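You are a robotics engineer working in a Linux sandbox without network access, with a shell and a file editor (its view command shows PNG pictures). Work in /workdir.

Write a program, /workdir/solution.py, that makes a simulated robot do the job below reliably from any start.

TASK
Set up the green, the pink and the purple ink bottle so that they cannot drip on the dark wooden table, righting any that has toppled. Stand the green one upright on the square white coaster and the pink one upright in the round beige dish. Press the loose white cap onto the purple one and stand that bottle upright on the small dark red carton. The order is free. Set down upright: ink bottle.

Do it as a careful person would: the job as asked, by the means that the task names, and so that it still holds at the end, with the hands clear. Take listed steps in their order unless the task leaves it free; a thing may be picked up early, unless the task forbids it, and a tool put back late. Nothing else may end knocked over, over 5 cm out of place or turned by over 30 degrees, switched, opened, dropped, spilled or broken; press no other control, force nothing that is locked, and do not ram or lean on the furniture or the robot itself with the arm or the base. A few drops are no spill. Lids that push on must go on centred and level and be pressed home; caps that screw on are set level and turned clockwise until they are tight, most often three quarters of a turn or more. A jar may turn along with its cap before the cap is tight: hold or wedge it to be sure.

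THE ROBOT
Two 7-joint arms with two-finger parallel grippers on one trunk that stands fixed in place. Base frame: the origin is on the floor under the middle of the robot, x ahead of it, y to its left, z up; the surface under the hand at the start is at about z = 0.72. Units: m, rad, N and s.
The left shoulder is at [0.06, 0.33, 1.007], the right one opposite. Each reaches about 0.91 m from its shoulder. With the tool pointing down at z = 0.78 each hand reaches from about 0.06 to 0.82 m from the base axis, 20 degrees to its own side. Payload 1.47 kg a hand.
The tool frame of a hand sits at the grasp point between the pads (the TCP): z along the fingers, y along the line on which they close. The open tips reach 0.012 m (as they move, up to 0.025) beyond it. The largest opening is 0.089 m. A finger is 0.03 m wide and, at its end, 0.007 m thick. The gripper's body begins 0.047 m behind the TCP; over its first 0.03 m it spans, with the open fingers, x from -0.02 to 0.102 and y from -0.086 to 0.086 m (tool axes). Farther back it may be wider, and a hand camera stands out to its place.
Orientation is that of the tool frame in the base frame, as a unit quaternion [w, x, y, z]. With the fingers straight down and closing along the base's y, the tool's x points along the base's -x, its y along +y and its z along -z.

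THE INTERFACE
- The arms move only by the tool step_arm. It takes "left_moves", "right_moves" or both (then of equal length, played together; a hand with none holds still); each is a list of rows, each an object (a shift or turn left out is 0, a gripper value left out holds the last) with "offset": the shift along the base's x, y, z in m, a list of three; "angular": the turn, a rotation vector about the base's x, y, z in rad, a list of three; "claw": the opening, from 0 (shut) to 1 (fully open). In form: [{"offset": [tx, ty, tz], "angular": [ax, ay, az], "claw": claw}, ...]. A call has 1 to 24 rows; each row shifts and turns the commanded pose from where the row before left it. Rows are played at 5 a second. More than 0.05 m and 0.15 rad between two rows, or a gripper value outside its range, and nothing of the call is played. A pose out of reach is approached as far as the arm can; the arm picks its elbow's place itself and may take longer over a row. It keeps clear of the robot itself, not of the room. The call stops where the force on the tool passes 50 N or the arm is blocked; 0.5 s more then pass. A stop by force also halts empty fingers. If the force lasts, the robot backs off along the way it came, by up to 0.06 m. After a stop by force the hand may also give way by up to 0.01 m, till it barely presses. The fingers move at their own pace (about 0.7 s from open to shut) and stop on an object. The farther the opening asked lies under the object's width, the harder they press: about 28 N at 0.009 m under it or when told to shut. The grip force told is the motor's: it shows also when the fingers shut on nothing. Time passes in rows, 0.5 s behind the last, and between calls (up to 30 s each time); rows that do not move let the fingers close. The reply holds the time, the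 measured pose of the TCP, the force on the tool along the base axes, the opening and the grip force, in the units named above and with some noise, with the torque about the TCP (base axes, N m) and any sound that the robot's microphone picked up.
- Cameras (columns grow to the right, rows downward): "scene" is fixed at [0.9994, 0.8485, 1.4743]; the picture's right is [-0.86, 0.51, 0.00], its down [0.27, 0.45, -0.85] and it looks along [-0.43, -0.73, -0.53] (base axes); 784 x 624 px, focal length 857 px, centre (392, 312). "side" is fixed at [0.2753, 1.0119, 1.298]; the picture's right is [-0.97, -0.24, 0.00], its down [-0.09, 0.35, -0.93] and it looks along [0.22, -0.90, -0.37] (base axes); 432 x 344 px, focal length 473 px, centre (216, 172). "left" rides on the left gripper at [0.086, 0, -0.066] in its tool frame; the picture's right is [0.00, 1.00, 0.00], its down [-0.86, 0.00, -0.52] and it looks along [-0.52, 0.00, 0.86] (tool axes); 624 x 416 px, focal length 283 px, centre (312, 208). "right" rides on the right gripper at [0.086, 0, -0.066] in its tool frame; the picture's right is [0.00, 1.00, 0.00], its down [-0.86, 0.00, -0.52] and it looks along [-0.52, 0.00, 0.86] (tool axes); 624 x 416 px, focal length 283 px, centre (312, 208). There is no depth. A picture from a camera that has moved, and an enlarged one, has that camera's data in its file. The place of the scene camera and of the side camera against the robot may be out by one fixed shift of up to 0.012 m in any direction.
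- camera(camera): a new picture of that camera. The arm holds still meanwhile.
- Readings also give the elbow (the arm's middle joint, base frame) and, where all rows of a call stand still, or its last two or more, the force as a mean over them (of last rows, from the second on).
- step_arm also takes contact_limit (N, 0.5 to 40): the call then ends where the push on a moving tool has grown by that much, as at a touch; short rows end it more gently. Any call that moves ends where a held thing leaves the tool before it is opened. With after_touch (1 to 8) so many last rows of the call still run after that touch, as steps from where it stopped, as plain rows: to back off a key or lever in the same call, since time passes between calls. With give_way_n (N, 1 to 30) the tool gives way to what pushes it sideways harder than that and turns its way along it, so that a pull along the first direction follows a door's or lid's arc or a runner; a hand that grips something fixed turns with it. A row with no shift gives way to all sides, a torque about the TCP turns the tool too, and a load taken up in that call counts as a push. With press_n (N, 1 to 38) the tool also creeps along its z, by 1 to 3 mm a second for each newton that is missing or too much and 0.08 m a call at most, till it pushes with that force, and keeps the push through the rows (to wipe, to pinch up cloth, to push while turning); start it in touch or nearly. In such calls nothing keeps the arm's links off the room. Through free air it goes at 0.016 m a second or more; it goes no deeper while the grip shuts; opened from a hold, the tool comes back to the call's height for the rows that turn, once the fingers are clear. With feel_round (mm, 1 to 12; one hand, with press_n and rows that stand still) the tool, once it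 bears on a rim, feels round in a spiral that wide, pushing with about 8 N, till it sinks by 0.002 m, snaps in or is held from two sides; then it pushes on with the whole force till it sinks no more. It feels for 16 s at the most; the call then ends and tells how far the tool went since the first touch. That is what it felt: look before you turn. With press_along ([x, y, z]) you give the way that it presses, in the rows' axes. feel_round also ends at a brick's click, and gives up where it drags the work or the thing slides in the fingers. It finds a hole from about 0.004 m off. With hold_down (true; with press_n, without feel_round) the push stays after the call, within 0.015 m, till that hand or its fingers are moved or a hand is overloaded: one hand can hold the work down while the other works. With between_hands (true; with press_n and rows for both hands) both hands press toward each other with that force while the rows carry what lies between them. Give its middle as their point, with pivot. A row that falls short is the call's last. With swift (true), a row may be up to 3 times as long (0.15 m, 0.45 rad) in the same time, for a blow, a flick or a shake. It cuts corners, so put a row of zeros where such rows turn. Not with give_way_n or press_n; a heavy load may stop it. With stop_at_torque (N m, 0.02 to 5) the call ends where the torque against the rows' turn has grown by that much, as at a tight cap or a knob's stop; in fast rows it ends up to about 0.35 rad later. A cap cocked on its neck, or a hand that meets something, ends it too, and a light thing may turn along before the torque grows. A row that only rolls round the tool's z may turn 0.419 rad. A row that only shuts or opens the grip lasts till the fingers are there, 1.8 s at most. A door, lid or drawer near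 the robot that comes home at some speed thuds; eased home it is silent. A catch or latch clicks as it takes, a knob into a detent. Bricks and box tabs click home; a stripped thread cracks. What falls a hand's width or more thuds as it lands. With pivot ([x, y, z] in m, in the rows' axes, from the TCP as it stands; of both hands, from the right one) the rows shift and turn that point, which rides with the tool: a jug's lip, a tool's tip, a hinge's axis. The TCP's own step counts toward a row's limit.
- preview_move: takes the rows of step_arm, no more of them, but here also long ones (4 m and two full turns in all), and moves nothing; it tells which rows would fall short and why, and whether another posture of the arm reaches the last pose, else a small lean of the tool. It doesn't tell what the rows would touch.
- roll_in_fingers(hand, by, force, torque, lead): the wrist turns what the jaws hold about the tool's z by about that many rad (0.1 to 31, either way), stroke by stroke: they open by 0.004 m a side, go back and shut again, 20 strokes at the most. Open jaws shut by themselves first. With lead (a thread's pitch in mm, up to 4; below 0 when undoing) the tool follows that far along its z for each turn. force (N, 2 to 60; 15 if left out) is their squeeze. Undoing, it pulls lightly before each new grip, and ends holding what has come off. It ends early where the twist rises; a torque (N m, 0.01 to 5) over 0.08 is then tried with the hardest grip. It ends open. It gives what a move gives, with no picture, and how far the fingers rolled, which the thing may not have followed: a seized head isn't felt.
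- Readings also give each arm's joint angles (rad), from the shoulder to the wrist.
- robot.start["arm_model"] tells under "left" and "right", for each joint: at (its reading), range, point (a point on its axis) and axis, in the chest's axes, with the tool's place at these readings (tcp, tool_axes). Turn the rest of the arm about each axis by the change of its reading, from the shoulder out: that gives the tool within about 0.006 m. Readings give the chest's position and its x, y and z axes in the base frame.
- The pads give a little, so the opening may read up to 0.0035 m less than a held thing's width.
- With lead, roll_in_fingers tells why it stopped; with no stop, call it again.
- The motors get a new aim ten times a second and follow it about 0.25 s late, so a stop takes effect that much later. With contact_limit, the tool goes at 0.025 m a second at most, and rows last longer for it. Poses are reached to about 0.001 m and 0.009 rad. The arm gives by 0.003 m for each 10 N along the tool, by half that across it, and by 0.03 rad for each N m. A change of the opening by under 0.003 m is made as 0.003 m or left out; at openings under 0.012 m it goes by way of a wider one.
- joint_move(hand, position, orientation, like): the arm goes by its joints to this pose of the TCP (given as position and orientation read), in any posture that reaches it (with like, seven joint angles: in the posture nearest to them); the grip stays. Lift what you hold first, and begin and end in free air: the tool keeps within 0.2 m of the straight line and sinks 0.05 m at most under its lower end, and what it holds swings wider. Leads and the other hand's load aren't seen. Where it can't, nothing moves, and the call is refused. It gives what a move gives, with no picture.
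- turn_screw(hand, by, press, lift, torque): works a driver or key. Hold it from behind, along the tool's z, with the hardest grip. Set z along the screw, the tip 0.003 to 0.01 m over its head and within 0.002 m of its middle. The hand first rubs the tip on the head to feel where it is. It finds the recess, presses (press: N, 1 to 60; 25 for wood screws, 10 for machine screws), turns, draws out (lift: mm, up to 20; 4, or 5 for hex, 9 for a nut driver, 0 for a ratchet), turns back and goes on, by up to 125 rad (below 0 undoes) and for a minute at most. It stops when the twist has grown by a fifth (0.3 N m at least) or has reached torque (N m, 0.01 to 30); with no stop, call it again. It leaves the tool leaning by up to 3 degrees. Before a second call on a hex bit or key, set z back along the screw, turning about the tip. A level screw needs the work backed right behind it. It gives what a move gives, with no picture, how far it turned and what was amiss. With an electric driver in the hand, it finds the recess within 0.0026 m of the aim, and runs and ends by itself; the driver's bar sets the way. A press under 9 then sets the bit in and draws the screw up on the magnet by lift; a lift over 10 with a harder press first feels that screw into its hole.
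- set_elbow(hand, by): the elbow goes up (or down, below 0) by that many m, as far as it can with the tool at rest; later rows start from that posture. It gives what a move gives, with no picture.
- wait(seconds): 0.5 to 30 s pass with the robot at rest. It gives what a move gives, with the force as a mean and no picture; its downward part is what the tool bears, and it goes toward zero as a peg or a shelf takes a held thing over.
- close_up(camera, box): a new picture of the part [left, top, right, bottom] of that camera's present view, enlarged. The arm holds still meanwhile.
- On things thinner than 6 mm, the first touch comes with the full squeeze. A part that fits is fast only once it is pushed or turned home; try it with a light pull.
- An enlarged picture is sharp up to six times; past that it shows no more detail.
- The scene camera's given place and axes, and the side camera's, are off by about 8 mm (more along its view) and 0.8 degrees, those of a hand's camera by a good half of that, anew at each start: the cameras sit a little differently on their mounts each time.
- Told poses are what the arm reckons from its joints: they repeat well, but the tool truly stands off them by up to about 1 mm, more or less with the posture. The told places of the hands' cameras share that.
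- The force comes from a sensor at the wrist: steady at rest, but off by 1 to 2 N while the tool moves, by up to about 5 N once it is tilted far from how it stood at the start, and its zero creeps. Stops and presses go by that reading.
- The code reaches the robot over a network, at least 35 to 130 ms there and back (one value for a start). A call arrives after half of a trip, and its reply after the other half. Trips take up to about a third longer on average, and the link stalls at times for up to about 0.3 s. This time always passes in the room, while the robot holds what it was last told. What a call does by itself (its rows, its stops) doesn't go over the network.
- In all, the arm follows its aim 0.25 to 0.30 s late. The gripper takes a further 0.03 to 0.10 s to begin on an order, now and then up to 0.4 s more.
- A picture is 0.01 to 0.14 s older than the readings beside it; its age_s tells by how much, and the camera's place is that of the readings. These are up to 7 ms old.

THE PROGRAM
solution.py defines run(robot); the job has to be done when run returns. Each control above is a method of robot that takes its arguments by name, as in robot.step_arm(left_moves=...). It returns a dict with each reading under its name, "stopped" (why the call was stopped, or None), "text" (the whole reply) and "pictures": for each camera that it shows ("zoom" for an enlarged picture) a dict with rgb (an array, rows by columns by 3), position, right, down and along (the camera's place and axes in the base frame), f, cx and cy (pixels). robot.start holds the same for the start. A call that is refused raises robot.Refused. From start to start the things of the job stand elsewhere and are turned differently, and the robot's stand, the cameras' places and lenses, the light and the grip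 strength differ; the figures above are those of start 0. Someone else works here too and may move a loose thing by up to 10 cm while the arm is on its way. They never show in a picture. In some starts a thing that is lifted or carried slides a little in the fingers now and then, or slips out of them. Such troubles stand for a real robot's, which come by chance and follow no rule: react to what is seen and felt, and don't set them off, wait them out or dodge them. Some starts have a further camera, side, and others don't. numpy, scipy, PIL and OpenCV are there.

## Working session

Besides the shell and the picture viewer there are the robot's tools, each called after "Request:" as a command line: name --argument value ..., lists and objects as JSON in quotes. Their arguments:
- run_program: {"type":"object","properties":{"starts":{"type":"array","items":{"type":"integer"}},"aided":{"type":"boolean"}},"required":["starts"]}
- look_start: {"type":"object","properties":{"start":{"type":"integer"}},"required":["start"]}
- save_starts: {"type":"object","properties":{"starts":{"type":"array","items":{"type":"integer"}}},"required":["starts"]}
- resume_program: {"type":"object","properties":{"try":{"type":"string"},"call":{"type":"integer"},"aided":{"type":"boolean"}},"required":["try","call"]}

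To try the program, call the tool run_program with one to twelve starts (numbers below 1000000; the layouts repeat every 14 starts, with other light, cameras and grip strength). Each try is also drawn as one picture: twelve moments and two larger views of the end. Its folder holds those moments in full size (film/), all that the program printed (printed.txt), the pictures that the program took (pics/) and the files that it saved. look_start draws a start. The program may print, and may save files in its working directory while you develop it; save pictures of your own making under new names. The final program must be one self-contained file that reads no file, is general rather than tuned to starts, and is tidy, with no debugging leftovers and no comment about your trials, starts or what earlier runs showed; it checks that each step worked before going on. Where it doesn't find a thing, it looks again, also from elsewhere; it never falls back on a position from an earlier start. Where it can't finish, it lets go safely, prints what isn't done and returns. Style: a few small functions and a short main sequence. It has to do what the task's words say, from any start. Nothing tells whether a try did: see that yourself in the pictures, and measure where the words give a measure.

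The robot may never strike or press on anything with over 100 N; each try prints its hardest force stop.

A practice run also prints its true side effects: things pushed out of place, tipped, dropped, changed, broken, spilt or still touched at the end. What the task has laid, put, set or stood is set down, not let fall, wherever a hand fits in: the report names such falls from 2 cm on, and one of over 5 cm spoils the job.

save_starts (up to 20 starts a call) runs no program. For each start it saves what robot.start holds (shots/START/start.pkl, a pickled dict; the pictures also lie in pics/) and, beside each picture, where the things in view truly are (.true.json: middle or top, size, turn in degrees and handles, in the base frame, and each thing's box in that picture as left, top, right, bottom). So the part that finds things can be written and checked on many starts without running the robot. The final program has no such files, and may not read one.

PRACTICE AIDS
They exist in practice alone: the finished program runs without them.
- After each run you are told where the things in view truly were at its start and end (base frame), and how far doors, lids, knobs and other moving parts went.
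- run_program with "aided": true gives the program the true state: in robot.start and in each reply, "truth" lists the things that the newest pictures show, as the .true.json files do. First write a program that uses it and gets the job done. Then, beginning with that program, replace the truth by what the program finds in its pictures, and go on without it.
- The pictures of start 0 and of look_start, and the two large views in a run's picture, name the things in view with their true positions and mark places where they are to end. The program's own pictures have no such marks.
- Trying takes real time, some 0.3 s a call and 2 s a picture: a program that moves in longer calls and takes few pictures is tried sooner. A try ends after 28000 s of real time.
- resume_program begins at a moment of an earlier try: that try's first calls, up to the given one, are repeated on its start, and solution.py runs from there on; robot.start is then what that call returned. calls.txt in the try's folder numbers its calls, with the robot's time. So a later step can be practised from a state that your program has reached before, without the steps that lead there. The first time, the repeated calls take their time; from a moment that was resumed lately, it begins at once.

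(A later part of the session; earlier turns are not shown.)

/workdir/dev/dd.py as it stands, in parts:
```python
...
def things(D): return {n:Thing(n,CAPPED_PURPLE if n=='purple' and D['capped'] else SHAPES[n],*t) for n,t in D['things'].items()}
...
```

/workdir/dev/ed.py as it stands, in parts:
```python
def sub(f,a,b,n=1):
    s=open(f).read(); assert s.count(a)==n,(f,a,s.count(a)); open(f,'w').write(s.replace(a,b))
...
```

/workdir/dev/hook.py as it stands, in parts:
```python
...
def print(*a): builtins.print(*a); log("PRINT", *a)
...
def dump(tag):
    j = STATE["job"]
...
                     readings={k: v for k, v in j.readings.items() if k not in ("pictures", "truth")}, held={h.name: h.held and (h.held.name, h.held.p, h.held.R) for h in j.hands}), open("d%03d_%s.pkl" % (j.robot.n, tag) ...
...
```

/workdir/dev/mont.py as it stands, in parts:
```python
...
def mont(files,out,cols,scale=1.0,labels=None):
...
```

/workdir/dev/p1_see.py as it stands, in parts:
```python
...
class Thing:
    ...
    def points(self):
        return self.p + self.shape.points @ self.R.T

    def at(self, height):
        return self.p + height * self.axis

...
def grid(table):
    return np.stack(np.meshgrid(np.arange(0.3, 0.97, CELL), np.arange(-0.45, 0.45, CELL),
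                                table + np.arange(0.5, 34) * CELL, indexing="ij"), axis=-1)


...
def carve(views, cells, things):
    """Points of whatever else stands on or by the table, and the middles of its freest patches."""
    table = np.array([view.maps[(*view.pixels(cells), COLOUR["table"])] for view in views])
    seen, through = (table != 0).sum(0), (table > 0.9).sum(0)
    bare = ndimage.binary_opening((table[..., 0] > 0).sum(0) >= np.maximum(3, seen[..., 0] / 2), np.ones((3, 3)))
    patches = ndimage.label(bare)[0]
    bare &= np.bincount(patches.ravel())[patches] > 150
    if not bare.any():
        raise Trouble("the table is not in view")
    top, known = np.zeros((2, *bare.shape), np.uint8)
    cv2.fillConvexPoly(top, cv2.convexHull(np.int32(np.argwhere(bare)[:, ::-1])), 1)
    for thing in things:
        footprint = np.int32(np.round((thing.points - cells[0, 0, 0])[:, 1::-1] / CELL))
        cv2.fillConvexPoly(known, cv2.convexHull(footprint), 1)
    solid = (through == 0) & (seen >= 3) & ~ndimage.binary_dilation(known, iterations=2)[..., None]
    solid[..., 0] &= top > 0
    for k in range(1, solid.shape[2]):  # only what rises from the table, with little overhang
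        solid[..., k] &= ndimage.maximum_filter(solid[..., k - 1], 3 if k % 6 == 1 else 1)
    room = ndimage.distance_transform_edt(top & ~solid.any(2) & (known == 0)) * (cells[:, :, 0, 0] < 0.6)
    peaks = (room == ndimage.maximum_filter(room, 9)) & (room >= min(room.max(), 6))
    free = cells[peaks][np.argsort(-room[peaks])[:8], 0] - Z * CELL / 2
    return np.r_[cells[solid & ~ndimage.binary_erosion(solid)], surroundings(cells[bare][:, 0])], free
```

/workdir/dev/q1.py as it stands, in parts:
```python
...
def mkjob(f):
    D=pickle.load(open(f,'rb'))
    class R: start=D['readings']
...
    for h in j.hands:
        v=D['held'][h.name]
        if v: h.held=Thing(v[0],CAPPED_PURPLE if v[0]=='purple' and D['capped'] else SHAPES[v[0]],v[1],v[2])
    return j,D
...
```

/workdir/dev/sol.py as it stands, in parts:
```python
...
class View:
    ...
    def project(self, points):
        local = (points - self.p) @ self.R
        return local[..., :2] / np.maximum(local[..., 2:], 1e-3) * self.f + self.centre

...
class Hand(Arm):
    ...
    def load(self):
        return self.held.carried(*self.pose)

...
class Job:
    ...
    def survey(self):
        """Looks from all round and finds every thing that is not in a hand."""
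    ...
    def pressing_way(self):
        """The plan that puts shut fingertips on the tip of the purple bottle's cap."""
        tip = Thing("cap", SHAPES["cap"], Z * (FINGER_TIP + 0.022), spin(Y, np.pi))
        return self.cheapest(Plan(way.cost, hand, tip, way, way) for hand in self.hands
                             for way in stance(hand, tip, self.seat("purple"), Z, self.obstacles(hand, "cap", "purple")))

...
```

```bash
cd /workdir/dev && cat p3_job.py
```

```text
# ---------------------------------------------------------------- planning

@dataclass
class Way:
    """A pose of the tool, the arm's posture for it, and the room that it leaves round the hand."""
    cost: float
    p: np.ndarray
    R: np.ndarray
    q: np.ndarray
    gap: float


@dataclass
class Plan:
    cost: float
    hand: Hand
    grip: Thing
    taking: Way
    setting: Way


def grip_of(thing, angle, height, depth=0.007):
    """The thing in the tool's frame, held at this height, its axis this many degrees off the wrist."""
    R = spin(Y, np.radians(180 - angle))
    return replace(thing, p=Z * depth - height * R[:, 2], R=R)


def setting_grips(thing):
    """Grips with which the thing can be set down upright, each with its drawback."""
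    if thing.name == "cap":
        choices = [(0, 0.007, 0), (12, 0.007, 0.3), (-12, 0.007, 0.3), (88, 0.017, 3), (-88, 0.017, 3)]
        return [(grip_of(thing, angle, height, 0.019), cost) for angle, height, cost in choices]
    top = thing.shape.height - 0.022 * (thing.shape is not SHAPES["purple"])
    return [(grip_of(thing, side * angle, top - below), 0.2 * (not 20 <= angle <= 65) + 5 * below)
            for side in (1, -1) for angle in (5, 20, 35, 50, 65, 78, 88) for below in (0.015, 0.026)]


def passing_grips(thing):
    """Grips near the base that leave the top free for the other hand."""
    return [(grip_of(thing, side * angle, height), 1.5 + abs(height - 0.028) * 30 + abs(angle - 100) / 100)
            for side in (1, -1) for angle in (70, 85, 100, 112, 125) for height in np.arange(4, 37, 8) / 1000]


def tool_pose(grip, p, axis, near):
    """The tool's pose, turned least from near, that puts the gripped thing's base and axis here."""
    R = along(axis, near @ grip.axis) @ near
    return p - R @ grip.p, R


def stance(hand, grip, p, axis, obstacles, floor=0.0):
    """The cheapest ways for the hand to have a thing at this place, which may rest on a floor."""
    opening = 2 * grip.shape.radius + 0.008
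    boxes = hand_boxes(opening)
    R = along(axis) @ spin(Z, np.arange(24) * np.pi / 12) @ grip.R.T
    back = kept_above(floor, p - R @ grip.p, R, opening)
    p = p - R @ grip.p - back[:, None] * R[:, :, 2]
    cost, q = hand.best_postures(p, R, obstacles, hand.joints if hand.held else None)
    ways = []
    for i in np.flatnonzero((cost < 5) & (back < 0.0175) & (lowest(p, R, boxes[1:]) > obstacles.table + 0.005)):
        gap = obstacles.gap(p[i], R[i], boxes)
        crowding = 3 * np.exp(-gap / 0.004) + 0.5 * np.exp(-gap / 0.012)
        ways.append(Way(cost[i] + 20 * back[i] + crowding, p[i], R[i], q[i], gap))
    return sorted(ways, key=lambda way: way.cost)[:3]


def opening_for(thing, gap):
    return 2 * thing.shape.radius + 0.008 + np.clip(gap - 0.004, 0, 0.014)


# ---------------------------------------------------------------- the job

# The left hand's survey: x, y, height over the table, heading, lean. It rests at the last one.
VIEWPOINTS = np.array([(0.50, 0.07, 0.31, -0.09, 0.58), (0.72, 0.08, 0.27, -0.17, 0.38),
                       (0.62, 0.28, 0.28, -1.4, 0.91), (0.45, 0.29, 0.31, -0.61, 0.85)])


class Job:
    def __init__(self, robot):
        self.robot, self.readings = robot, dict(robot.start)
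        self.hands = left, right = [Hand(robot, name, self.readings) for name in SIGN]
        left.other, right.other = right, left
        self.table, self.mounts, self.whites = 0.72, None, None
        self.things, self.clutter, self.free_spots = {}, np.empty((0, 3)), None
        self.capped, self.setbacks = False, 0

    # ---- moving

    def obstacles(self, hand, *but):
        things = [thing.points[::2] for name, thing in self.things.items() if name not in but]
        return Obstacles(np.concatenate([self.clutter, *things, *hand.other.parts(5)]), self.table)

    def free_route(self, hand, q, boxes, obstacles):
        """Postures from over the hand's place to over that of q; a load goes no higher than it must."""
        def room(route):
            _, wrists, ps, Rs = hand.links(np.linspace(route[:-1], route[1:], 32 // len(route)).reshape(-1, 7))
            return min(0.02, lowest(ps, Rs, boxes).min() - self.table, obstacles.distance(wrists).min() - 0.06,
                       *(obstacles.gap(*pose, boxes) for pose in zip(ps, Rs)))

        levels = self.table + (np.arange(0.03, 0.34, 0.015) if hand.held else np.arange(0.24, 0.03, -0.02))
        ends = np.stack([hand.raised(end, levels, obstacles) for end in (hand.joints, q)], axis=1)
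        route = max((hand.route(*pair, obstacles) for pair in ends), key=room)
        if room(route) < 0.008:
            bows = [hand.route(*pair, obstacles, RANDOM.normal(0.04 * Z, 0.06)) for pair in RANDOM.choice(ends, 30)]
            route = max([route, *bows], key=room)
        if room(route) < -0.004:
            raise Trouble(f"the {hand.name} hand has no free way")
        return route

    def travel(self, hand, p, R, like=None, opening=None):
        """Up, across and, after a check of the scene, down to a pose."""
        obstacles, boxes = self.obstacles(hand), hand_boxes(max(hand.width, opening or 0), hand.held)
        (strain,), (q,) = hand.best_postures(p[None], R[None], obstacles, like, 3)
        if np.isinf(strain):
            raise Trouble(f"the {hand.name} hand cannot reach that far")
        route = self.free_route(hand, q, boxes, obstacles)
        up, over = hand.links(route[[0, -1]])[2]
        if up[2] > hand.pose[0][2] + 0.003:
            hand.move(up)
        for posture in route[1:]:
            hand.swing(hand.joints, posture)
        if opening is not None:
            hand.set_fingers(opening)
        if over[2] > p[2] + 0.003:
            if p[2] < self.table + 0.2:
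                self.check_scene()
            hand.move(p, R, contact_limit=8)

    def visit(self, hand, viewpoint):
        x, y, height, yaw, lean = viewpoint
        p = np.array([x, hand.sign * y, self.table + height])
        if np.linalg.norm(hand.pose[0] - p) > 0.005:
            self.travel(hand, p, leaning(hand.sign * yaw, lean))

    def rest(self, hand):
        self.visit(hand, VIEWPOINTS[-1])

    # ---- looking

    def picture(self, camera):
        parts = [part for hand in self.hands for part in hand.parts(2)]
        return View(camera, self.robot.camera(camera=camera)["pictures"][camera], parts)

    def develop(self, views):
        return [view.develop(self.mounts[view.camera], self.whites[view.camera]) for view in views]

    def tour(self):
        """Pictures from the survey's viewpoints, a little different each time."""
        shifts = bool(self.mounts) * RANDOM.uniform(-1, 1, (4, 5)) * [0.02, 0.02, 0, 0.15, 0.05]
        shifts[-1] = 0
        free = [hand for hand in self.hands if not hand.held]
        views = [self.picture(hand.name) for hand in self.hands if hand.held]
        for hand in free:
            self.rest(hand)
        for hand in free:
            hand.set_fingers(0.02)
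            for viewpoint in (VIEWPOINTS + shifts)[2 * (len(free) < 2):]:
                self.visit(hand, viewpoint)
                views.append(self.picture(hand.name))
        return views + [self.picture("scene")]

    def survey(self):
        """Looks from all round and finds every thing that is not in a hand."""
        views = self.tour()
        if not self.mounts:
            first = [View(name, self.robot.start["pictures"][name]) for name in SIGN]
            self.mounts, self.table = calibrate(first + views, self.table)
            self.whites = {name: np.median([white_of(v.rgb) for v in views if v.camera == name], axis=0)
                           for name in self.mounts}
        views, cells = self.develop(views), grid(self.table)
        volume = colour_volume(views, cells)
        held = [hand.held.name for hand in self.hands if hand.held]
        before, self.things = self.things, {}
        for name, shape in SHAPES.items():
            if name in held or name == "cap" and self.capped:
                continue
            if held and name in before and not vacated(before[name], views):
                self.things[name] = before[name]
                continue
            shape = CAPPED_PURPLE if name == "purple" and self.capped else shape
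            thing = find(name, shape, views, volume, cells, self.table, list(self.things.values()), before.get(name))
            if name == "cap" and "purple" in self.things:
                thing = max(thing, self.cap_on_top(views), key=lambda cap: merit(cap, views))
            if merit(thing, views) > 0.35:
                self.things[name] = thing
        if not held:
            self.clutter, self.free_spots = carve(views, cells, self.things.values())

    def cap_on_top(self, views):
        purple = self.things["purple"]
        return fit(Thing("cap", SHAPES["cap"], purple.at(0.09), purple.R), views, purple.R.T[:2] * 0.0015)

    def check_scene(self):
        """Makes sure that nothing has been moved; returns the pictures."""
        views = self.develop([self.picture(camera) for camera in ("left", "right", "scene")])
        for name, thing in self.things.items():
            if vacated(thing, views):
                raise Trouble(f"the {name} is not where it was")
        return views

    def look(self, point, radius):
        """Enlarged pictures of a place, after a check of the whole scene."""
        close = []
        for view in self.check_scene():
            size, centre = np.array(view.rgb.shape[1::-1]), view.project(point)
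            distance = np.linalg.norm(point - view.p)
            if (centre > 0).all() and (centre < size).all():
                half = radius * view.f / distance
                box = np.r_[np.maximum(centre - half, 0), np.minimum(centre + half, size)]
                reply = self.robot.close_up(camera=view.camera, box=[int(edge) for edge in box])
                nearer = [part for part in view.blinds if np.linalg.norm(part.mean(0) - view.p) < distance + 0.005]
                close.append(View(view.camera, reply["pictures"]["zoom"], nearer))
        if not close:
            raise Trouble("no camera sees the place")
        return self.develop(close)

    def look_at(self, thing):
        return self.look(thing.middle, 0.02 + 0.55 * thing.shape.height)

    def refit(self, name, views):
        """Corrects a resting thing's place on the level where it is known to rest."""
        old = self.things[name]
        turns = [] if old.upright else [Z * 0.002 / old.shape.height]
        new = self.things[name] = fit(old, views, [X * 0.002, Y * 0.002], turns)
        if np.linalg.norm(new.p - old.p) > 0.008 or not shows(new, views):
            raise Trouble(f"the {name} does not look as expected")
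        return new

    def refit_load(self, hand, views):
        """Finds out whether a held bottle has slid or turned in the fingers."""
        (p, R), load = hand.pose, hand.load
        seen = fit(load, views, R.T[::2] * 0.005, [R[:, 1] * 0.12], rounds=14)
        if gain(load, seen.p[None], seen.R[None], views)[0] > 0.06:
            hand.held = seen.gripped(p, R)

    # ---- planning

    def cheapest(self, choices):
        """The cheapest way or plan; after setbacks, chance has a say."""
        return min(choices, key=lambda choice: choice.cost + 0.4 * self.setbacks * RANDOM.random(), default=None)

    def seat(self, support):
        """Where a thing's base belongs on this support (None: on the bare table)."""
        if support is None:
            return self.free_spots[0]
        return self.things[support].at(0.005 if support == "dish" else self.things[support].shape.height)

    def meeting(self, giver):
        """Base and axis of a bottle that this hand holds out to the other."""
        return np.array([0.53, 0.04 * giver.sign, self.table + 0.18]), unit(np.array([0, -giver.sign, 0.48]))

    def plans(self, thing, hand, grips, p, axis, support=None):
        """The ways for this hand to take the thing and bring its base and axis there."""
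        here, there = self.obstacles(hand, thing.name), self.obstacles(hand, thing.name, support)
        floor = 0 if hand.other.held else thing.points[:, 2].min()
        for grip, drawback in grips:
            takings = stance(hand, grip, thing.p, thing.axis, here, floor)
            for taking, setting in itertools.product(takings, takings and stance(hand, grip, p, axis, there)):
                cost = drawback + taking.cost + setting.cost + 0.03 * effort(taking.q, setting.q)
                yield Plan(cost, hand, grip, taking, setting)

    def best_plan(self, thing, support):
        """The cheapest plan for either hand; a lying bottle may be taken to be handed over."""
        plans = []
        for hand in self.hands:
            plans += self.plans(thing, hand, setting_grips(thing), self.seat(support), Z, support)
            if not thing.upright and thing.name in PLACES:
                plans += self.plans(thing, hand, passing_grips(thing), *self.meeting(hand))
        return self.cheapest(plans)

    def setting_way(self, hand, support):
        way = self.cheapest(stance(hand, hand.held, self.seat(support), Z, self.obstacles(hand, support)))
        return way if way and way.gap > 0 else None

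    def pressing_way(self):
        """The plan that puts shut fingertips on the tip of the purple bottle's cap."""
        tip = Thing("cap", SHAPES["cap"], Z * (FINGER_TIP + 0.022), spin(Y, np.pi))
        return self.cheapest(Plan(way.cost, hand, tip, way, way) for hand in self.hands
                             for way in stance(hand, tip, self.seat("purple"), Z, self.obstacles(hand, "cap", "purple")))

    # ---- acting

    def take(self, plan, thing):
        """Grips a thing that rests or that the other hand holds out."""
        hand, giver, way = plan.hand, plan.hand.other, plan.taking
        opening = opening_for(thing, way.gap)
        self.travel(hand, way.p - 0.07 * way.R[:, 2], way.R, way.q, opening)
        views = self.look_at(thing)
        if giver.held:
            self.refit_load(giver, views)
            if np.linalg.norm(giver.load.middle - thing.middle) > 0.008:
                raise Trouble(f"the {thing.name} has slid in the fingers")
        thing = giver.load if giver.held else self.refit(thing.name, views)
        p, R = tool_pose(plan.grip, thing.p, thing.axis, way.R)
        if not giver.held:
            p = p - R[:, 2] * kept_above(thing.points[:, 2].min(), p, R, opening)
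        hand.move(p - 0.055 * R[:, 2], R)
        hand.engaged = opening
        hand.move_exactly(p, R, contact_limit=6)
        self.check_scene()
        hand.grip(thing)
        self.things.pop(thing.name, None)
        if giver.held:
            giver.let_go()
            self.rest(giver)

    def hand_over(self, giver, support):
        way = self.cheapest(stance(giver, giver.held, *self.meeting(giver), self.obstacles(giver)))
        if way is None or giver.held.name == "cap":
            raise Trouble(f"the {giver.held.name} can be neither set down nor handed over")
        self.travel(giver, way.p, way.R, way.q)
        self.refit_load(giver, self.look_at(giver.load))
        giver.engaged, load = opening_for(giver.held, 0.03), giver.load
        plan = self.cheapest(self.plans(load, giver.other, setting_grips(load), self.seat(support), Z, support))
        if plan is None or plan.taking.gap < 0.001:
            raise Trouble(f"the other hand cannot get at the {load.name}")
        self.take(plan, load)

    def set_down(self, hand, support, way):
        """Stands the held thing on the support, lets go and sees that it stands."""
        p, R = way.p, way.R
        name, hover = hand.held.name, Z * (0.05 if support == "dish" else 0.025)
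        self.travel(hand, p + hover, R, way.q)
        for _ in range(4):
            views = self.look(self.seat(support) + hover * (name != "cap"), 0.09)
            if support:
                self.refit(support, views)
            if name != "cap":
                self.refit_load(hand, views)
            aim, (p, R) = p, tool_pose(hand.held, self.seat(support), Z, R)
            if np.linalg.norm(p - aim) < 0.005 and hand.load.axis[2] > np.cos(0.05):
                break
            hand.move(p + hover, R)
        else:
            raise Trouble(f"the {name} keeps sliding in the fingers")
        hand.move_exactly(p + 0.008 * Z, R, contact_limit=5)
        if not hand.touch_down(0.02):
            raise Trouble(f"the {name} found no footing")
        self.check_scene()
        load = hand.load
        self.things[name] = replace(load, p=np.r_[load.p[:2], self.seat(support)[2]], R=np.eye(3))
        hand.engaged = opening_for(load, way.gap)
        hand.let_go()
        self.refit(name, self.look_at(load))
        self.rest(hand)

    def put_aside(self, hand):
        """Stands the load on a free patch of the table, or lays it there if it is shut."""
        held, obstacles = hand.held, self.obstacles(hand)
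        standing = [(spot, Z) for spot in self.free_spots]
        lying = [(spot + 0.02 * Z - heading(a) * held.shape.height / 2, heading(a))
                 for spot in self.free_spots for a in range(6) if held.shape is not SHAPES["purple"]]
        for places in (standing, lying):
            way = self.cheapest(way for place in places for way in stance(hand, held, *place, obstacles)
                                if obstacles.gap(way.p, way.R, hand_boxes(hand.width + 0.008, held)) > 0.004)
            if way:
                break
        else:
            raise Trouble(f"there is no place for the {held.name}")
        self.travel(hand, way.p + 0.035 * Z, way.R, way.q)
        hand.play([{"offset": [0, 0, -0.003]}] * 20, contact_limit=3)
        hand.let_go()

    def ease_out(self, thing):
        """Drags a lying thing lengthwise out of a tight spot, with shut fingertips on its back."""
        r, length, plans = thing.shape.radius, thing.shape.height, []
        for hand in self.hands:
            obstacles = self.obstacles(hand, thing.name)
            for side, stroke, share, aside in itertools.product(
                    (1, -1), (-0.045, 0.045), (0.12, 0.3, 0.5), (-0.006, 0, 0.006)):
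                R = leaning(np.arctan2(thing.axis[1], thing.axis[0]) + side * np.pi / 2, 0)
                p, shift = thing.at(share * length) + (r + FINGER_TIP) * Z + aside * R[:, 0], stroke * thing.axis
                gap = min(obstacles.gap(p + t * shift, R, hand_boxes(0)) for t in (0, 0.5, 1))
                room = obstacles.tree.query(thing.at((stroke > 0) * length) + np.outer((0.5, 1), shift))[0].min() - r
                (strain,), (q,) = hand.best_postures(p[None], R[None], obstacles)
                way = Way(strain + np.exp(-gap / 0.004) + np.exp(-room / 0.008) + 10 * stroke, p, R, q, gap)
                plans.append(Plan(way.cost, hand, thing, way, replace(way, p=p + shift)))
        plan = self.cheapest(plans)
        hand, way = plan.hand, plan.taking
        if plan.cost > 5 or abs(thing.axis[2]) > 0.1:
            return False
        self.travel(hand, way.p + 0.05 * Z, way.R, way.q, 0)
        p = way.p + self.refit(thing.name, self.look_at(thing)).middle - thing.middle
        hand.move_exactly(p + 0.008 * Z, way.R, contact_limit=5)
        if hand.touch_down(0.02):
            hand.play([{"offset": [0, 0, -0.001]}] + [{"offset": ((plan.setting.p - way.p) / 10).tolist()}] * 10,
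                      contact_limit=12)
        hand.move(hand.pose[0] + 0.05 * Z)
        return True

    def press_cap(self):
        """Presses the cap straight down until it snaps on, if it sits centred."""
        plan = self.pressing_way()
        if plan is None:
            raise Trouble("the cap is out of reach")
        hand, way = plan.hand, plan.taking
        self.travel(hand, way.p + 0.025 * Z, way.R, way.q, 0.02)
        views = self.look(self.seat("purple"), 0.06)
        purple = self.refit("purple", views)
        cap = self.things["cap"] = self.cap_on_top(list(registered(views, purple)) or views)
        if not shows(cap, views):
            raise Trouble("the cap is not on the bottle")
        if np.linalg.norm((cap.p - purple.p)[:2]) > 0.0016:
            return self.rest(hand)
        hand.set_fingers(0)
        hand.move_exactly(cap.at(0.022 + FINGER_TIP + 0.007), way.R, contact_limit=5)
        if not hand.touch_down(0.013):
            raise Trouble("the fingers did not meet the cap")
        (p, R), sent = hand.pose, np.zeros(6)
        while not self.capped and sent[2] > -0.045 and self.readings[hand.name + "_ft_force"][2] < 42:
            drift = np.r_[(p - hand.pose[0])[:2] * 0.7, -0.002, rotvec(R @ hand.pose[1].T) * 0.5]
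            reply = hand.play([{"offset": drift[:3].tolist(), "angular": drift[3:].tolist()}, {}])
            sent += drift
            self.capped = any(sound in str(reply.get("heard")) for sound in ("snap", "click"))
            if reply["stopped"] or hand.pose[0][2] < p[2] - 0.008:
                break
        hand.play([{"offset": (-sent[:3] / 3).tolist(), "angular": (-sent[3:] / 3).tolist()}] * 3)
        hand.move(p + 0.04 * Z, R)
        if not self.capped:
            raise Trouble("the cap did not snap on")
        del self.things["cap"]
        self.things["purple"] = replace(purple, shape=CAPPED_PURPLE)
        self.rest(hand)

    # ---- deciding

    def stands_on(self, name, support, slack):
        if name not in self.things or support not in self.things:
            return False
        off = self.things[name].p - self.seat(support)
        return self.things[name].upright and np.linalg.norm(off[:2]) < slack and abs(off[2]) < 0.008

    def undone(self):
        bottles = [name for name in ("pink", "green", "purple") if not self.stands_on(name, PLACES[name], 0.017)]
        return bottles + ["cap"] * (not self.capped)

    def destination(self, name):
        """The purple bottle stays on the table (None) until it has its cap."""
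        return "purple" if name == "cap" else None if name == "purple" and not self.capped else PLACES[name]

    def next_moves(self):
        """What could be moved now, in the order preferred."""
        things, undone = self.things, self.undone()
        if "purple" in things and not self.capped:
            pressing = things["purple"].upright and self.pressing_way()
            yield "cap" if pressing and pressing.cost < 3 else "purple"
        yield from (name for name in ("pink", "green") if name in undone)
        if self.capped and "purple" in undone:
            # on the carton it would stand in the way to a pink bottle that lies beside the carton
            if "pink" not in undone or not {"pink", "purple", "carton"} <= set(things):
                yield "purple"
            elif min(("purple", "carton"), key=lambda n: np.linalg.norm(things[n].p - things["pink"].middle)) == "purple":
                yield "purple"

    def choose_plan(self):
        """The first plan that leaves ample room, or else the cheapest; and a thing that lies too tight."""
        plans, stuck = [], None
        for name in self.next_moves():
            if {name, self.destination(name)} <= {None, *self.things}:
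                plan = self.best_plan(self.things[name], self.destination(name))
                if plan and min(plan.taking.gap, plan.setting.gap) > 0.006:
                    return plan, None
                if (plan is None or plan.taking.gap < 0.002) and not self.things[name].upright:
                    stuck = self.things[name]
                plans += [plan] * bool(plan)
        plan = self.cheapest(plans)
        return plan, stuck if plan is None or plan.taking.gap < 0.002 else None

    def deliver(self, hand):
        """Brings the load one step on: to its place, to the other hand, or aside if neither works."""
        support = self.destination(hand.held.name)
        if self.setbacks > 2:
            self.put_aside(hand)
            return self.survey()
        if support not in {None, *self.things}:
            raise Trouble(f"the {support} is not in sight")
        way = self.setting_way(hand, support)
        return self.set_down(hand, support, way) if way else self.hand_over(hand, support)

    def advance(self):
        """Does the next piece of the job."""
        for hand in self.hands:
            if hand.held:
                return self.deliver(hand)
        if self.stands_on("cap", "purple", 0.0016):
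            return self.press_cap()
        plan, stuck = self.choose_plan()
        if stuck and self.ease_out(stuck):
            return self.survey()
        if plan is None or plan.cost > 15:
            raise Trouble("no safe move is in sight")
        self.take(plan, self.things[plan.grip.name])
        self.setbacks = 0

    def back_off(self):
        """After trouble: frees empty fingers and lifts a load clear."""
        self.setbacks += 1
        for hand in self.hands:
            try:
                if hand.held and hand.load.points[:, 2].min() < self.table + 0.13:
                    hand.move(hand.pose[0] + 0.04 * Z)
                elif hand.engaged and not hand.held:
                    hand.let_go()
            except (Trouble, self.robot.Refused) as trouble:
                print("While backing off:", trouble)


def run(robot):
    job = Job(robot)
    for _ in range(16):
        try:
            job.survey()
            if not job.undone():
                print("All three bottles stand in their places and the purple one is capped.")
                return
            for _ in range(16):
                if job.undone():
                    job.advance()
        except (Trouble, robot.Refused) as trouble:
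            print("Looking again:", trouble)
            job.back_off()
    try:
        for hand in job.hands:
            if hand.held:
                job.put_aside(hand)
            job.rest(hand)
    except (Trouble, robot.Refused) as trouble:
        print("While letting go:", trouble)
    print("Not done:", ", ".join(job.undone()) or "the last check")
```

```bash
cd /workdir/dev && cat hook.py; cat mk.sh; cat lg.sh; cat q8.py; cat t8.py; cat q1.py; cat dd.py; cat ed.py; ls ../runs; ls ../runs/015_* -d
```

```text
# ======== development logging (not part of the final program)
import builtins, time, pickle, traceback
LOG = open("log.txt", "w")
STATE = {}
def log(*a): builtins.print("%6.1f" % STATE["job"].readings.get("clock", 0) if "job" in STATE else "", *a, file=LOG, flush=True)
def print(*a): builtins.print(*a); log("PRINT", *a)
def mm(v): return np.round(np.asarray(v) * 1e3, 1).tolist()
TRUE_NAME = {"green": "ink refill", "pink": "ink refill", "purple": "ink refill", "cap": "ink refill cap", "coaster": "coaster blank", "dish": "sorting dish", "carton": "gems carton"}
def err(t):
    T = [x for x in STATE.get("truth", []) if x["name"] == TRUE_NAME[t.name]]
    if not T: return ""
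    c = t.at((t.shape.height - .022) / 2) if t.name in PLACES and t.shape is not SHAPES["purple"] else t.middle
    x = min(T, key=lambda x: np.linalg.norm(c - x["centre"]))
    return "err %s tilt %d/%d" % (mm(c - x["centre"]), np.degrees(np.arccos(np.clip(t.axis[2], -1, 1))), x["tilt"])
def desc(t): return "%s p%s a%s %s" % (t.name, np.round(t.p, 4).tolist(), np.round(t.axis, 2).tolist(), err(t))
def wrap(cls, name, before=None, after=None):
    f = getattr(cls, name)
    def g(self, *a, **k):
        if before: before(self, *a, **k)
        r = f(self, *a, **k)
        if after: after(self, r, *a, **k)
        return r
    setattr(cls, name, g)
class Spy:
    def __init__(s, r): s.r = r; s.n = 0; s.Refused = r.Refused; s.start = r.start
    def __getattr__(s, name):
        def call(**k):
            s.n += 1; r = getattr(s.r, name)(**k)
            if name == "camera" and r.get("truth"):
                if k["camera"] == "left": STATE["truth"] = []
                STATE["truth"] = STATE.get("truth", []) + list(r["truth"])
            if name in ("camera", "close_up"):
                STATE["last"] = (STATE.get("last", []) + [(s.n, k["camera"], dict(list(r["pictures"].values())[0], readings={a: b for a, b in STATE["job"].readings.items() if a[:4] in ("left", "righ")}))])[-9:]
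            if name == "preview_move" and any("fall short" in x for x in r): log("  #%d preview" % s.n, r["text"][:150])
            if name in ("step_arm", "joint_move"):
                h = k.get("hand") or ("left" if "left_moves" in k else "right")
                log("  #%d" % s.n, name[:5], h[0], len(k.get(h + "_moves", [])), r[h + "_position"], "F", r[h + "_ft_force"], "w", r[h + "_gripper_width"], "q", np.round(r[h + "_joint angles"], 1).tolist(), "dq %.2f" % abs(np.array(k["like"]) - r[h + "_joint angles"]).max() if "like" in k else "", "el", np.round(r[h + "_elbow"], 2).tolist(), r.get("heard") or "", (r["stopped"] or "")[:70])
            return r
        return call
def pdesc(pl):
    if pl is None: return "none"
    g = pl.grip; hd = lambda R: np.degrees(np.arctan2(R[0, 1], -R[1, 1]))
    return "%s %s cost %.1f a%d h%d hd%d/%d gap%d/%d" % (g.name, pl.hand.name, pl.cost, round(np.degrees(np.arctan2(g.axis[0], -g.axis[2]))), round(-(g.p - Z * .007) @ g.axis * 1e3), hd(pl.taking.R), hd(pl.setting.R), pl.taking.gap * 1e3, pl.setting.gap * 1e3)
def dump(tag):
    j = STATE["job"]
    pickle.dump(dict(last=STATE["last"], things={n: (t.p, t.R) for n, t in j.things.items()}, clutter=np.float32(j.clutter), free=j.free_spots, table=j.table, mounts=j.mounts, whites=j.whites, capped=j.capped,
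                     readings={k: v for k, v in j.readings.items() if k not in ("pictures", "truth")}, held={h.name: h.held and (h.held.name, h.held.p, h.held.R) for h in j.hands}), open("d%03d_%s.pkl" % (j.robot.n, tag), "wb"))
def surveyed(j, r):
    log("SURVEY table %.4f" % j.table, "undone", j.undone()); dump("survey")
    for t in j.things.values(): log("   ", desc(t), "merit %.2f" % STATE["merit"].get(t.name, -9))
wrap(Job, "__init__", after=lambda j, r, robot: STATE.update(job=j, merit={}))
wrap(Job, "survey", after=surveyed)
wrap(Job, "look", after=lambda j, r, *a: STATE["last"].__setitem__(slice(None), STATE["last"][-3 - len(r):]) or dump("look"))
wrap(Job, "best_plan", after=lambda j, r, *a: log("PLAN", pdesc(r)))
wrap(Job, "take", before=lambda j, pl, t: log("taking", pdesc(pl)))
wrap(Job, "refit", after=lambda j, r, *a: log("refit", desc(r)))
wrap(Job, "cap_on_top", after=lambda j, r, v: merit(r, v) > .2 and log("cap on top", desc(r), "off", mm(r.p - j.things["purple"].at(.09)), "views", len(v), "merit %.2f" % merit(r, v)))
wrap(Job, "refit_load", before=lambda j, h, v: STATE.update(old=h.held), after=lambda j, r, h, v: log("load", desc(h.load), "CHANGED %s" % mm(h.held.middle - STATE["old"].middle) if h.held is not STATE["old"] else ""))
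for _n in ("hand_over", "set_down", "press_cap", "back_off", "ease_out", "put_aside"): wrap(Job, _n, before=lambda j, *a, n=_n: log(n.upper()))
_gain = gain
def gain(t, p, R, v):
    g = _gain(t, p, R, v)
    if len(p) == 1: log("gain %.3f" % g[0], mm(p[0] - t.p), "deg %.0f" % np.degrees(np.arccos(min(1, R[0][:, 2] @ t.axis))))
    return g
_find = find
def find(name, shape, views, *a):
    t = _find(name, shape, views, *a); STATE["merit"][name] = merit(t, views)
    if name == "cap": log("loose cap", desc(t), "merit %.2f" % STATE["merit"][name])
    return t
_vacated = vacated
def vacated(thing, views):
    o = []
    for v in views:
        a, g = v.read(thing.shape, thing.p[None], thing.R[None]); t = v.read(thing.shape, thing.p[None], thing.R[None], 0)[1]
        o.append((a[t > .5].sum() / a.sum(), a[g > 0].sum() / a.sum()))
    r = _vacated(thing, views); o = np.array(o)
    if r or o[:, 0].sum() > max(.2, .35 * o[:, 1].sum()): log("vacated?", thing.name, r, np.round(o, 2).tolist())
    if r: dump("vacated")
    return r
_run = run
def run(robot):
    t0 = time.time()
    try: _run(Spy(robot))
    except Exception: builtins.print(traceback.format_exc()[-900:]); log(traceback.format_exc())
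    log("END real %.0f" % (time.time() - t0))
#!/bin/bash
cd /workdir/dev; cat p1_see.py p2_arm.py p3_job.py > sol.py
if [ "$1" = final ]; then cp sol.py ../solution.py; else cat sol.py hook.py > ../solution.py; fi
python -c "import sys; sys.path.insert(0,'/workdir/dev'); import sol" && wc -l sol.py
#!/bin/bash
# usage: lg.sh run [from] [to] : high-level log lines
grep -v "^ *[0-9.]*   *#" /workdir/runs/$1/log.txt | grep -v "^ *[0-9.]*     " | grep -v "loose cap" | cut -c1-170 | sed -n "${2:-1},${3:-999}p"
from q1 import *
ims=[]
for f in sys.argv[1:]:
    j,D=mkjob(f); w=j.pressing_way(); pu=j.things['purple']; print(w.cost,w.taking.gap,w.hand.name,w.taking.q)
    im=np.zeros((150,180),np.float32); c=j.clutter; ij=np.int32(np.round((c[:,:2]-[.3,-.45])/.005)); ok=(ij>=0).all(1)&(ij<(150,180)).all(1)
    np.maximum.at(im,tuple(ij[ok].T),c[ok,2]-j.table)
    im=cv2.applyColorMap(np.uint8(np.clip(im/.18,0,1)*255),cv2.COLORMAP_TURBO)
    for t in j.things.values():
        ij=np.int32(np.round((t.points[:,:2]-[.3,-.45])/.005)); im[tuple(ij.T)]=255
    ims.append(cv2.resize(im[::-1,::-1],None,fx=1.75,fy=1.75,interpolation=cv2.INTER_NEAREST))
mont(ims,'m0.png',4)
# kinematic dry run of the whole job on saved surveys
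from q1 import *
import time,glob
def put(s,q):
    _,_,(p,),(R,)=s.links(q[None]); r=s.readings; r[s.name+'_position']=p; r[s.name+'_orientation']=np.roll(Rotation.from_matrix(R).as_quat(),1); r[s.name+'_joint angles']=q
def mv(s,p,R=None,**k):
    R=s.pose[1] if R is None else R
    c,q=s.best_postures(p[None],R[None],J.obstacles(s),s.joints,50)
    if np.isinf(c[0]): raise Trouble('fell short')
    put(s,q[0])
def fingers(s,o): s.readings[s.name+'_gripper_width']=o
def grip(s,t): fingers(s,2*t.shape.radius); s.held=t.gripped(*s.pose)
def press(j):
    pl=j.pressing_way(); j.travel(pl.hand,pl.taking.p+.025*Z,pl.taking.R,pl.taking.q,.02); j.capped=True; del j.things['cap']; j.things['purple']=replace(j.things['purple'],shape=CAPPED_PURPLE); j.rest(pl.hand)
def ease(j,t): j.things[t.name]=replace(t,p=t.p-.045*t.axis); OUT.append('EASE'); return True
fr=Job.free_route
def free_route(j,h,q,b,o):
    r=fr(j,h,q,b,o); _,w,ps,Rs=h.links(np.linspace(r[:-1],r[1:],8).reshape(-1,7)); g=min(o.gap(p,R,b) for p,R in zip(ps,Rs))
    if h.held or g<.012: OUT.append('%s%s z%.0f g%.0f n%d'%(h.name[0],h.held.name[:3] if h.held else '',(ps[:,2].max()-j.table)*100,g*1e3,len(r)-1))
    return r
Job.free_route=free_route; Hand.move=mv; Hand.move_exactly=mv; Hand.swing=lambda s,a,q: put(s,q); Hand.set_fingers=fingers; Hand.grip=grip
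Hand.touch_down=lambda s,m: (mv(s,s.pose[0]-.008*Z),1); Hand.play=lambda s,*a,**k: 0
Job.look=Job.look_at=Job.check_scene=Job.refit_load=Job.survey=lambda *a: 0; Job.refit=lambda j,n,v: j.things[n]; Job.press_cap=press; Job.ease_out=ease
for f in sys.argv[1:]:
    J,D=mkjob(f); OUT=[]; t=time.time()
    for i in range(25):
        if not J.undone(): break
        try: J.advance()
        except Trouble as e: OUT.append('!!'+str(e)); J.setbacks+=1
    print(f.split('/')[2][9:],J.undone(),' | '.join(OUT),'t%.0f'%(time.time()-t),flush=True)
from dd import *
np.set_printoptions(precision=3,suppress=True,linewidth=160)
def mkjob(f):
    D=pickle.load(open(f,'rb'))
    class R: start=D['readings']
    j=Job(R); j.table=D['table']; j.things=things(D); j.clutter=D['clutter']; j.free_spots=np.reshape(D['free'],(-1,3)); j.capped=D['capped']; j.mounts=D['mounts']; j.whites=D['whites']
    for h in j.hands:
        v=D['held'][h.name]
        if v: h.held=Thing(v[0],CAPPED_PURPLE if v[0]=='purple' and D['capped'] else SHAPES[v[0]],v[1],v[2])
    return j,D
if __name__=='__main__':
    j,D=mkjob('/workdir/runs/009_start28/d138_survey.pkl'); h=j.hands[1]
    way=j.setting_way(h,'dish'); print(way)
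    Hand.move=lambda s,*a,**k: print('move',a[0])
    def sw(s,q):
        print('from',s.joints); path=np.linspace(s.joints,q,int(abs(q-s.joints).max())+2)[1:]
        for like,e,w,p,R in zip(path,*s.links(path)): print(like,'el',e,'wr',w,'p',p,'z',R[:,2])
        print(s.links(np.linspace(s.joints,q,12))[2])
    Hand.swing=sw
    j.travel(h,way.p+.05*Z,way.R,way.q)
import sys,pickle; sys.path.insert(0,'/workdir/dev')
from sol import *
import sol
from mont import mont
def fingers(cam,p,w=.02):
    if cam=='scene': return ()
    Rc=np.column_stack([p['right'],p['down'],p['along']]); M=np.column_stack([[0,1,0],[-.856,0,-.517],[-.517,0,.856]])
    R=Rc@M.T; t=np.array(p['position'])-R@[.0864,0,-.0668]
    steps=np.array(list(itertools.product((0,1),repeat=3)))
    return [t+(lo+steps*(hi-lo))*[1,sd,1]@R.T for lo,hi in hand_boxes(w)[:4] for sd in (1,-1)]
def blinds(r,pt=None,cam=None):
    P=[part for h in SIGN for part in Hand(None,h,r).parts(2)]
    return P if pt is None else [x for x in P if np.linalg.norm(x.mean(0)-cam)<np.linalg.norm(pt-cam)+.005]
def load(f,n=None,pt=None):
    D=pickle.load(open(f,'rb')); L=D['last'][-n:] if n else D['last']
    V=[View(c,p,blinds(p.get('readings',D['readings']),pt,np.array(p['position']))).develop(D['mounts'][c],D['whites'][c]) for _,c,p in L]
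    return D,V
def things(D): return {n:Thing(n,CAPPED_PURPLE if n=='purple' and D['capped'] else SHAPES[n],*t) for n,t in D['things'].items()}
def crop(v,pt,rad,size=200,ts=(),cls=None):
    c=v.project(np.array(pt)); h=rad*v.f/np.linalg.norm(pt-v.p); s=size/2/h
    M=np.array([[s,0,size/2-s*(c[0]-.5)],[0,s,size/2-s*(c[1]-.5)]])
    src=v.rgb[...,::-1] if cls is None else cv2.cvtColor(np.uint8((v.maps[1:-1,1:-1,COLOUR[cls]]+1)*127),cv2.COLOR_GRAY2BGR)
    im=cv2.warpAffine(np.ascontiguousarray(src),M,(size,size),flags=cv2.INTER_CUBIC)
    for t in ts:
        uv=(v.project(t.points)-c)*s+size/2
        cv2.polylines(im,[np.int32(cv2.convexHull(np.float32(uv)))],True,(0,255,0),1)
    return im
def pose(D,h):
    r=D['readings']; w,x,y,z=r[h+'_orientation']; return np.array(r[h+'_position']),Rotation.from_quat([x,y,z,w]).as_matrix()
def loads(D): return [Thing(v[0],CAPPED_PURPLE if v[0]=='purple' and D['capped'] else SHAPES[v[0]],v[1],v[2]).carried(*pose(D,h)) for h,v in D['held'].items() if v]
def show(v,ts,size=240,cls=None):
    src=v.rgb[...,::-1] if cls is None else cv2.cvtColor(np.uint8((v.maps[1:-1,1:-1,COLOUR[cls]]+1)*127),cv2.COLOR_GRAY2BGR)
    s=size/max(src.shape[:2]); im=cv2.resize(np.ascontiguousarray(src),None,fx=s,fy=s,interpolation=cv2.INTER_AREA)
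    for t in ts: cv2.polylines(im,[np.int32(cv2.convexHull(np.float32(v.project(t.points)*s)))],True,(0,255,0),1)
    return im
def zooms(f,what=None):
    D,V=load(f); t=things(D)[what] if what else loads(D)[0]; D,V=load(f,pt=t.middle); return D,V[3:]
def sub(f,a,b,n=1):
    s=open(f).read(); assert s.count(a)==n,(f,a,s.count(a)); open(f,'w').write(s.replace(a,b))
def between(f,a,b,new):
    s=open(f).read(); i=s.index(a); j=s.index(b,i); open(f,'w').write(s[:i]+new+s[j:])
002_start0
003_start0
004_start0
004_start6
004_start8
005_start28
005_start29
005_start30
005_start31
005_start32
006_start33
006_start34
006_start35
006_start36
006_start37
006_start39
006_start40
006_start41
006_start43
006_start45
007_start32
008_start28
008_start36
008_start37
009_start28
010_start28
011_start28
012_start0
013_start28
013_start37
014_start29
014_start31
014_start36
015_start100
015_start101
015_start102
015_start103
015_start104
015_start105
015_start106
015_start107
015_start109
015_start110
015_start111
015_start113
../runs/015_start100
../runs/015_start101
../runs/015_start102
../runs/015_start103
../runs/015_start104
../runs/015_start105
../runs/015_start106
../runs/015_start107
../runs/015_start109
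../runs/015_start110
../runs/015_start111
../runs/015_start113
```

```bash
cd /workdir/dev && cat > q9.py <<'E'
# recompute clutter from first-survey dumps
from q1 import *
import glob
def survey_views(f):
    D,V=load(f); return D,V
if __name__=='__main__':
    f=sorted(glob.glob('../runs/015_start%s/*survey.pkl'%sys.argv[1]))[0]
    D,V=load(f); print([v.camera for v in V])
    ims=[]
    for v in V:
        im=np.ascontiguousarray(v.rgb[...,::-1]); c=D['clutter']; c=c[(c[:,1]>-.33)&(c[:,1]<.37)]
        uv=np.int32(v.project(c[c[:,2]>D['table']+.03])); ok=(uv>=0).all(1)&(uv<im.shape[1::-1]).all(1)
        im[uv[ok,1],uv[ok,0]]=(0,255,255)
        ims.append(cv2.resize(im,(624,416)))
    mont(ims,'m0.png',3)
E
python q9.py 106
```

```text
['left', 'left', 'left', 'left', 'right', 'right', 'right', 'right', 'scene']
```

View /workdir/dev/m0.png

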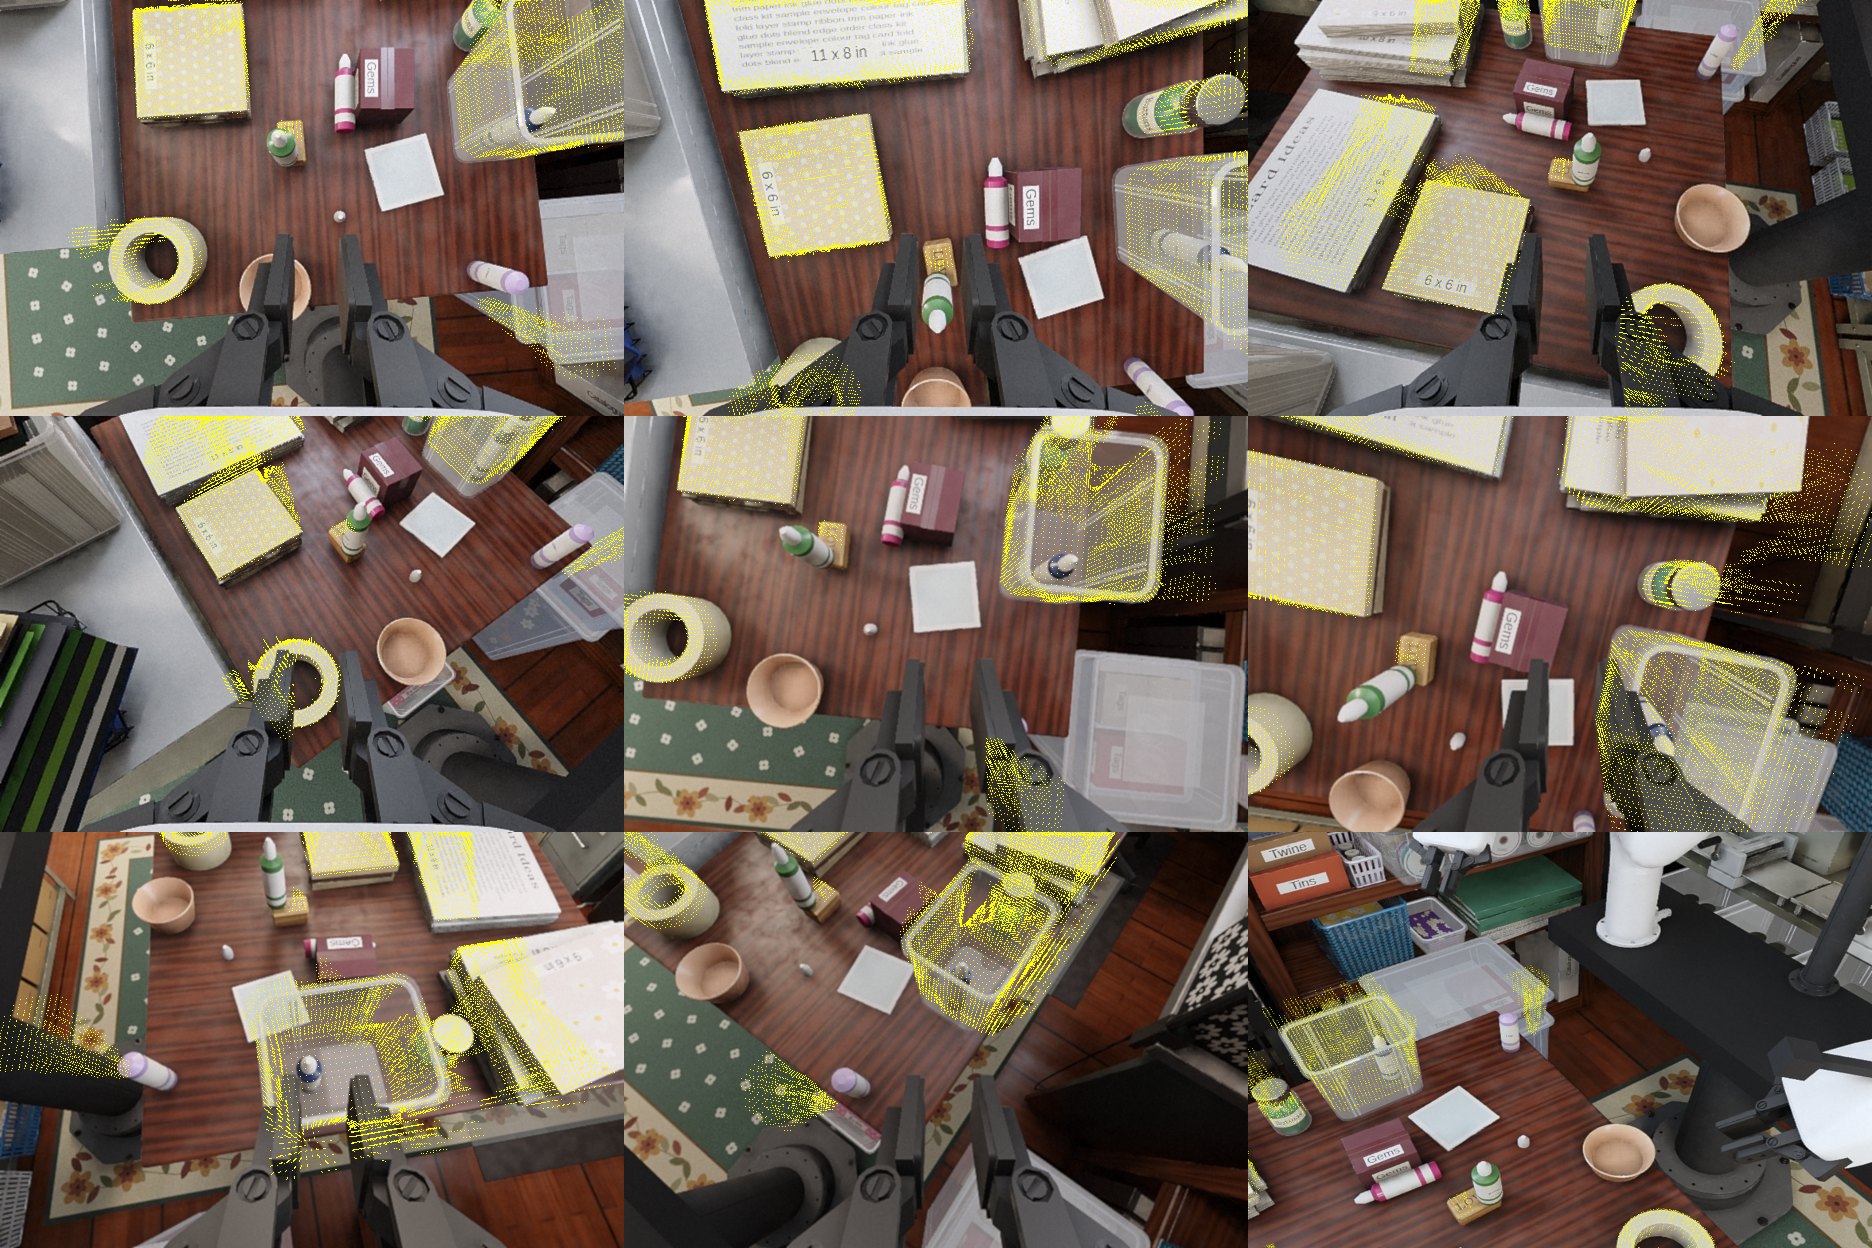

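```bash
cd /workdir/dev && python - <<'E'
from ed import *
sub('p1_see.py',"    solid[..., 0] &= top > 0\n","    solid[..., 0] = ndimage.binary_opening(solid[..., 0] & ndimage.binary_erosion(top), np.ones((3, 3)))\n")
E
./mk.sh; cat > q8.py <<'E'
from q1 import *
import glob
def recarved(f):
    j,D=mkjob(f); D,V=load(f); j.clutter,j.free_spots=carve(V,grid(j.table),j.things.values()); return j,D
if __name__=='__main__':
  ims=[]
  for f in sys.argv[1:]:
    j,D=recarved(f); w=j.pressing_way(); pu=j.things['purple']; print(f[8:22],'%.1f %.3f'%(w.cost,w.taking.gap),w.hand.name,w.taking.q)
    D['clutter']=np.float32(j.clutter); D['free']=j.free_spots; pickle.dump(D,open(f,'wb'))
    im=np.zeros((150,180),np.float32); c=j.clutter; ij=np.int32(np.round((c[:,:2]-[.3,-.45])/.005)); ok=(ij>=0).all(1)&(ij<(150,180)).all(1)
    np.maximum.at(im,tuple(ij[ok].T),c[ok,2]-j.table)
    im=cv2.applyColorMap(np.uint8(np.clip(im/.18,0,1)*255),cv2.COLORMAP_TURBO)
    for t in j.things.values():
        ij=np.int32(np.round((t.points[:,:2]-[.3,-.45])/.005)); im[tuple(ij.T)]=255
    ims.append(cv2.resize(im[::-1,::-1],None,fx=2,fy=2,interpolation=cv2.INTER_NEAREST))
  mont(ims,'m0.png',4)
E
python q8.py $(for d in ../runs/015_*; do ls $d/*survey.pkl|head -1; done)
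```

```text
1213 sol.py
015_start100/d 0.2 0.017 right [ 0.255  0.215  0.038  2.11  -0.011  0.817  0.3  ]
015_start101/d 0.0 0.030 right [ 0.157  0.018 -0.094  2.367  0.002  0.758 -0.2  ]
015_start102/d 0.1 0.030 right [ 0.207  0.025  0.285  2.356 -0.01   0.761  0.5  ]
015_start103/d 0.1 0.030 right [ 0.338  0.403  0.069  1.837 -0.035  0.903 -0.1  ]
015_start104/d 0.1 0.030 right [ 0.491  0.302  0.16   1.991 -0.063  0.853 -0.1  ]
015_start105/d 0.4 0.013 right [ 0.116  0.264  0.153  2.046 -0.054  0.836  0.3  ]
015_start106/d 0.0 0.030 right [ 0.512 -0.025 -0.091  2.415 -0.003  0.751 -0.1  ]
015_start107/d 0.2 0.030 left [ 0.392  0.561  0.193  1.602 -0.123  0.991  0.1  ]
015_start109/d 0.2 0.030 right [ 0.355  0.649  0.18   1.458 -0.125  1.045  0.3  ]
015_start110/d 0.1 0.030 right [ 0.393  0.133  0.061  2.219 -0.011  0.79   0.2  ]
015_start111/d 0.1 0.030 right [ 0.648  0.001 -0.209  2.384  0.     0.756  0.7  ]
015_start113/d 0.2 0.019 right [ 0.241  0.174  0.018  2.17  -0.004  0.798  0.   ]
```

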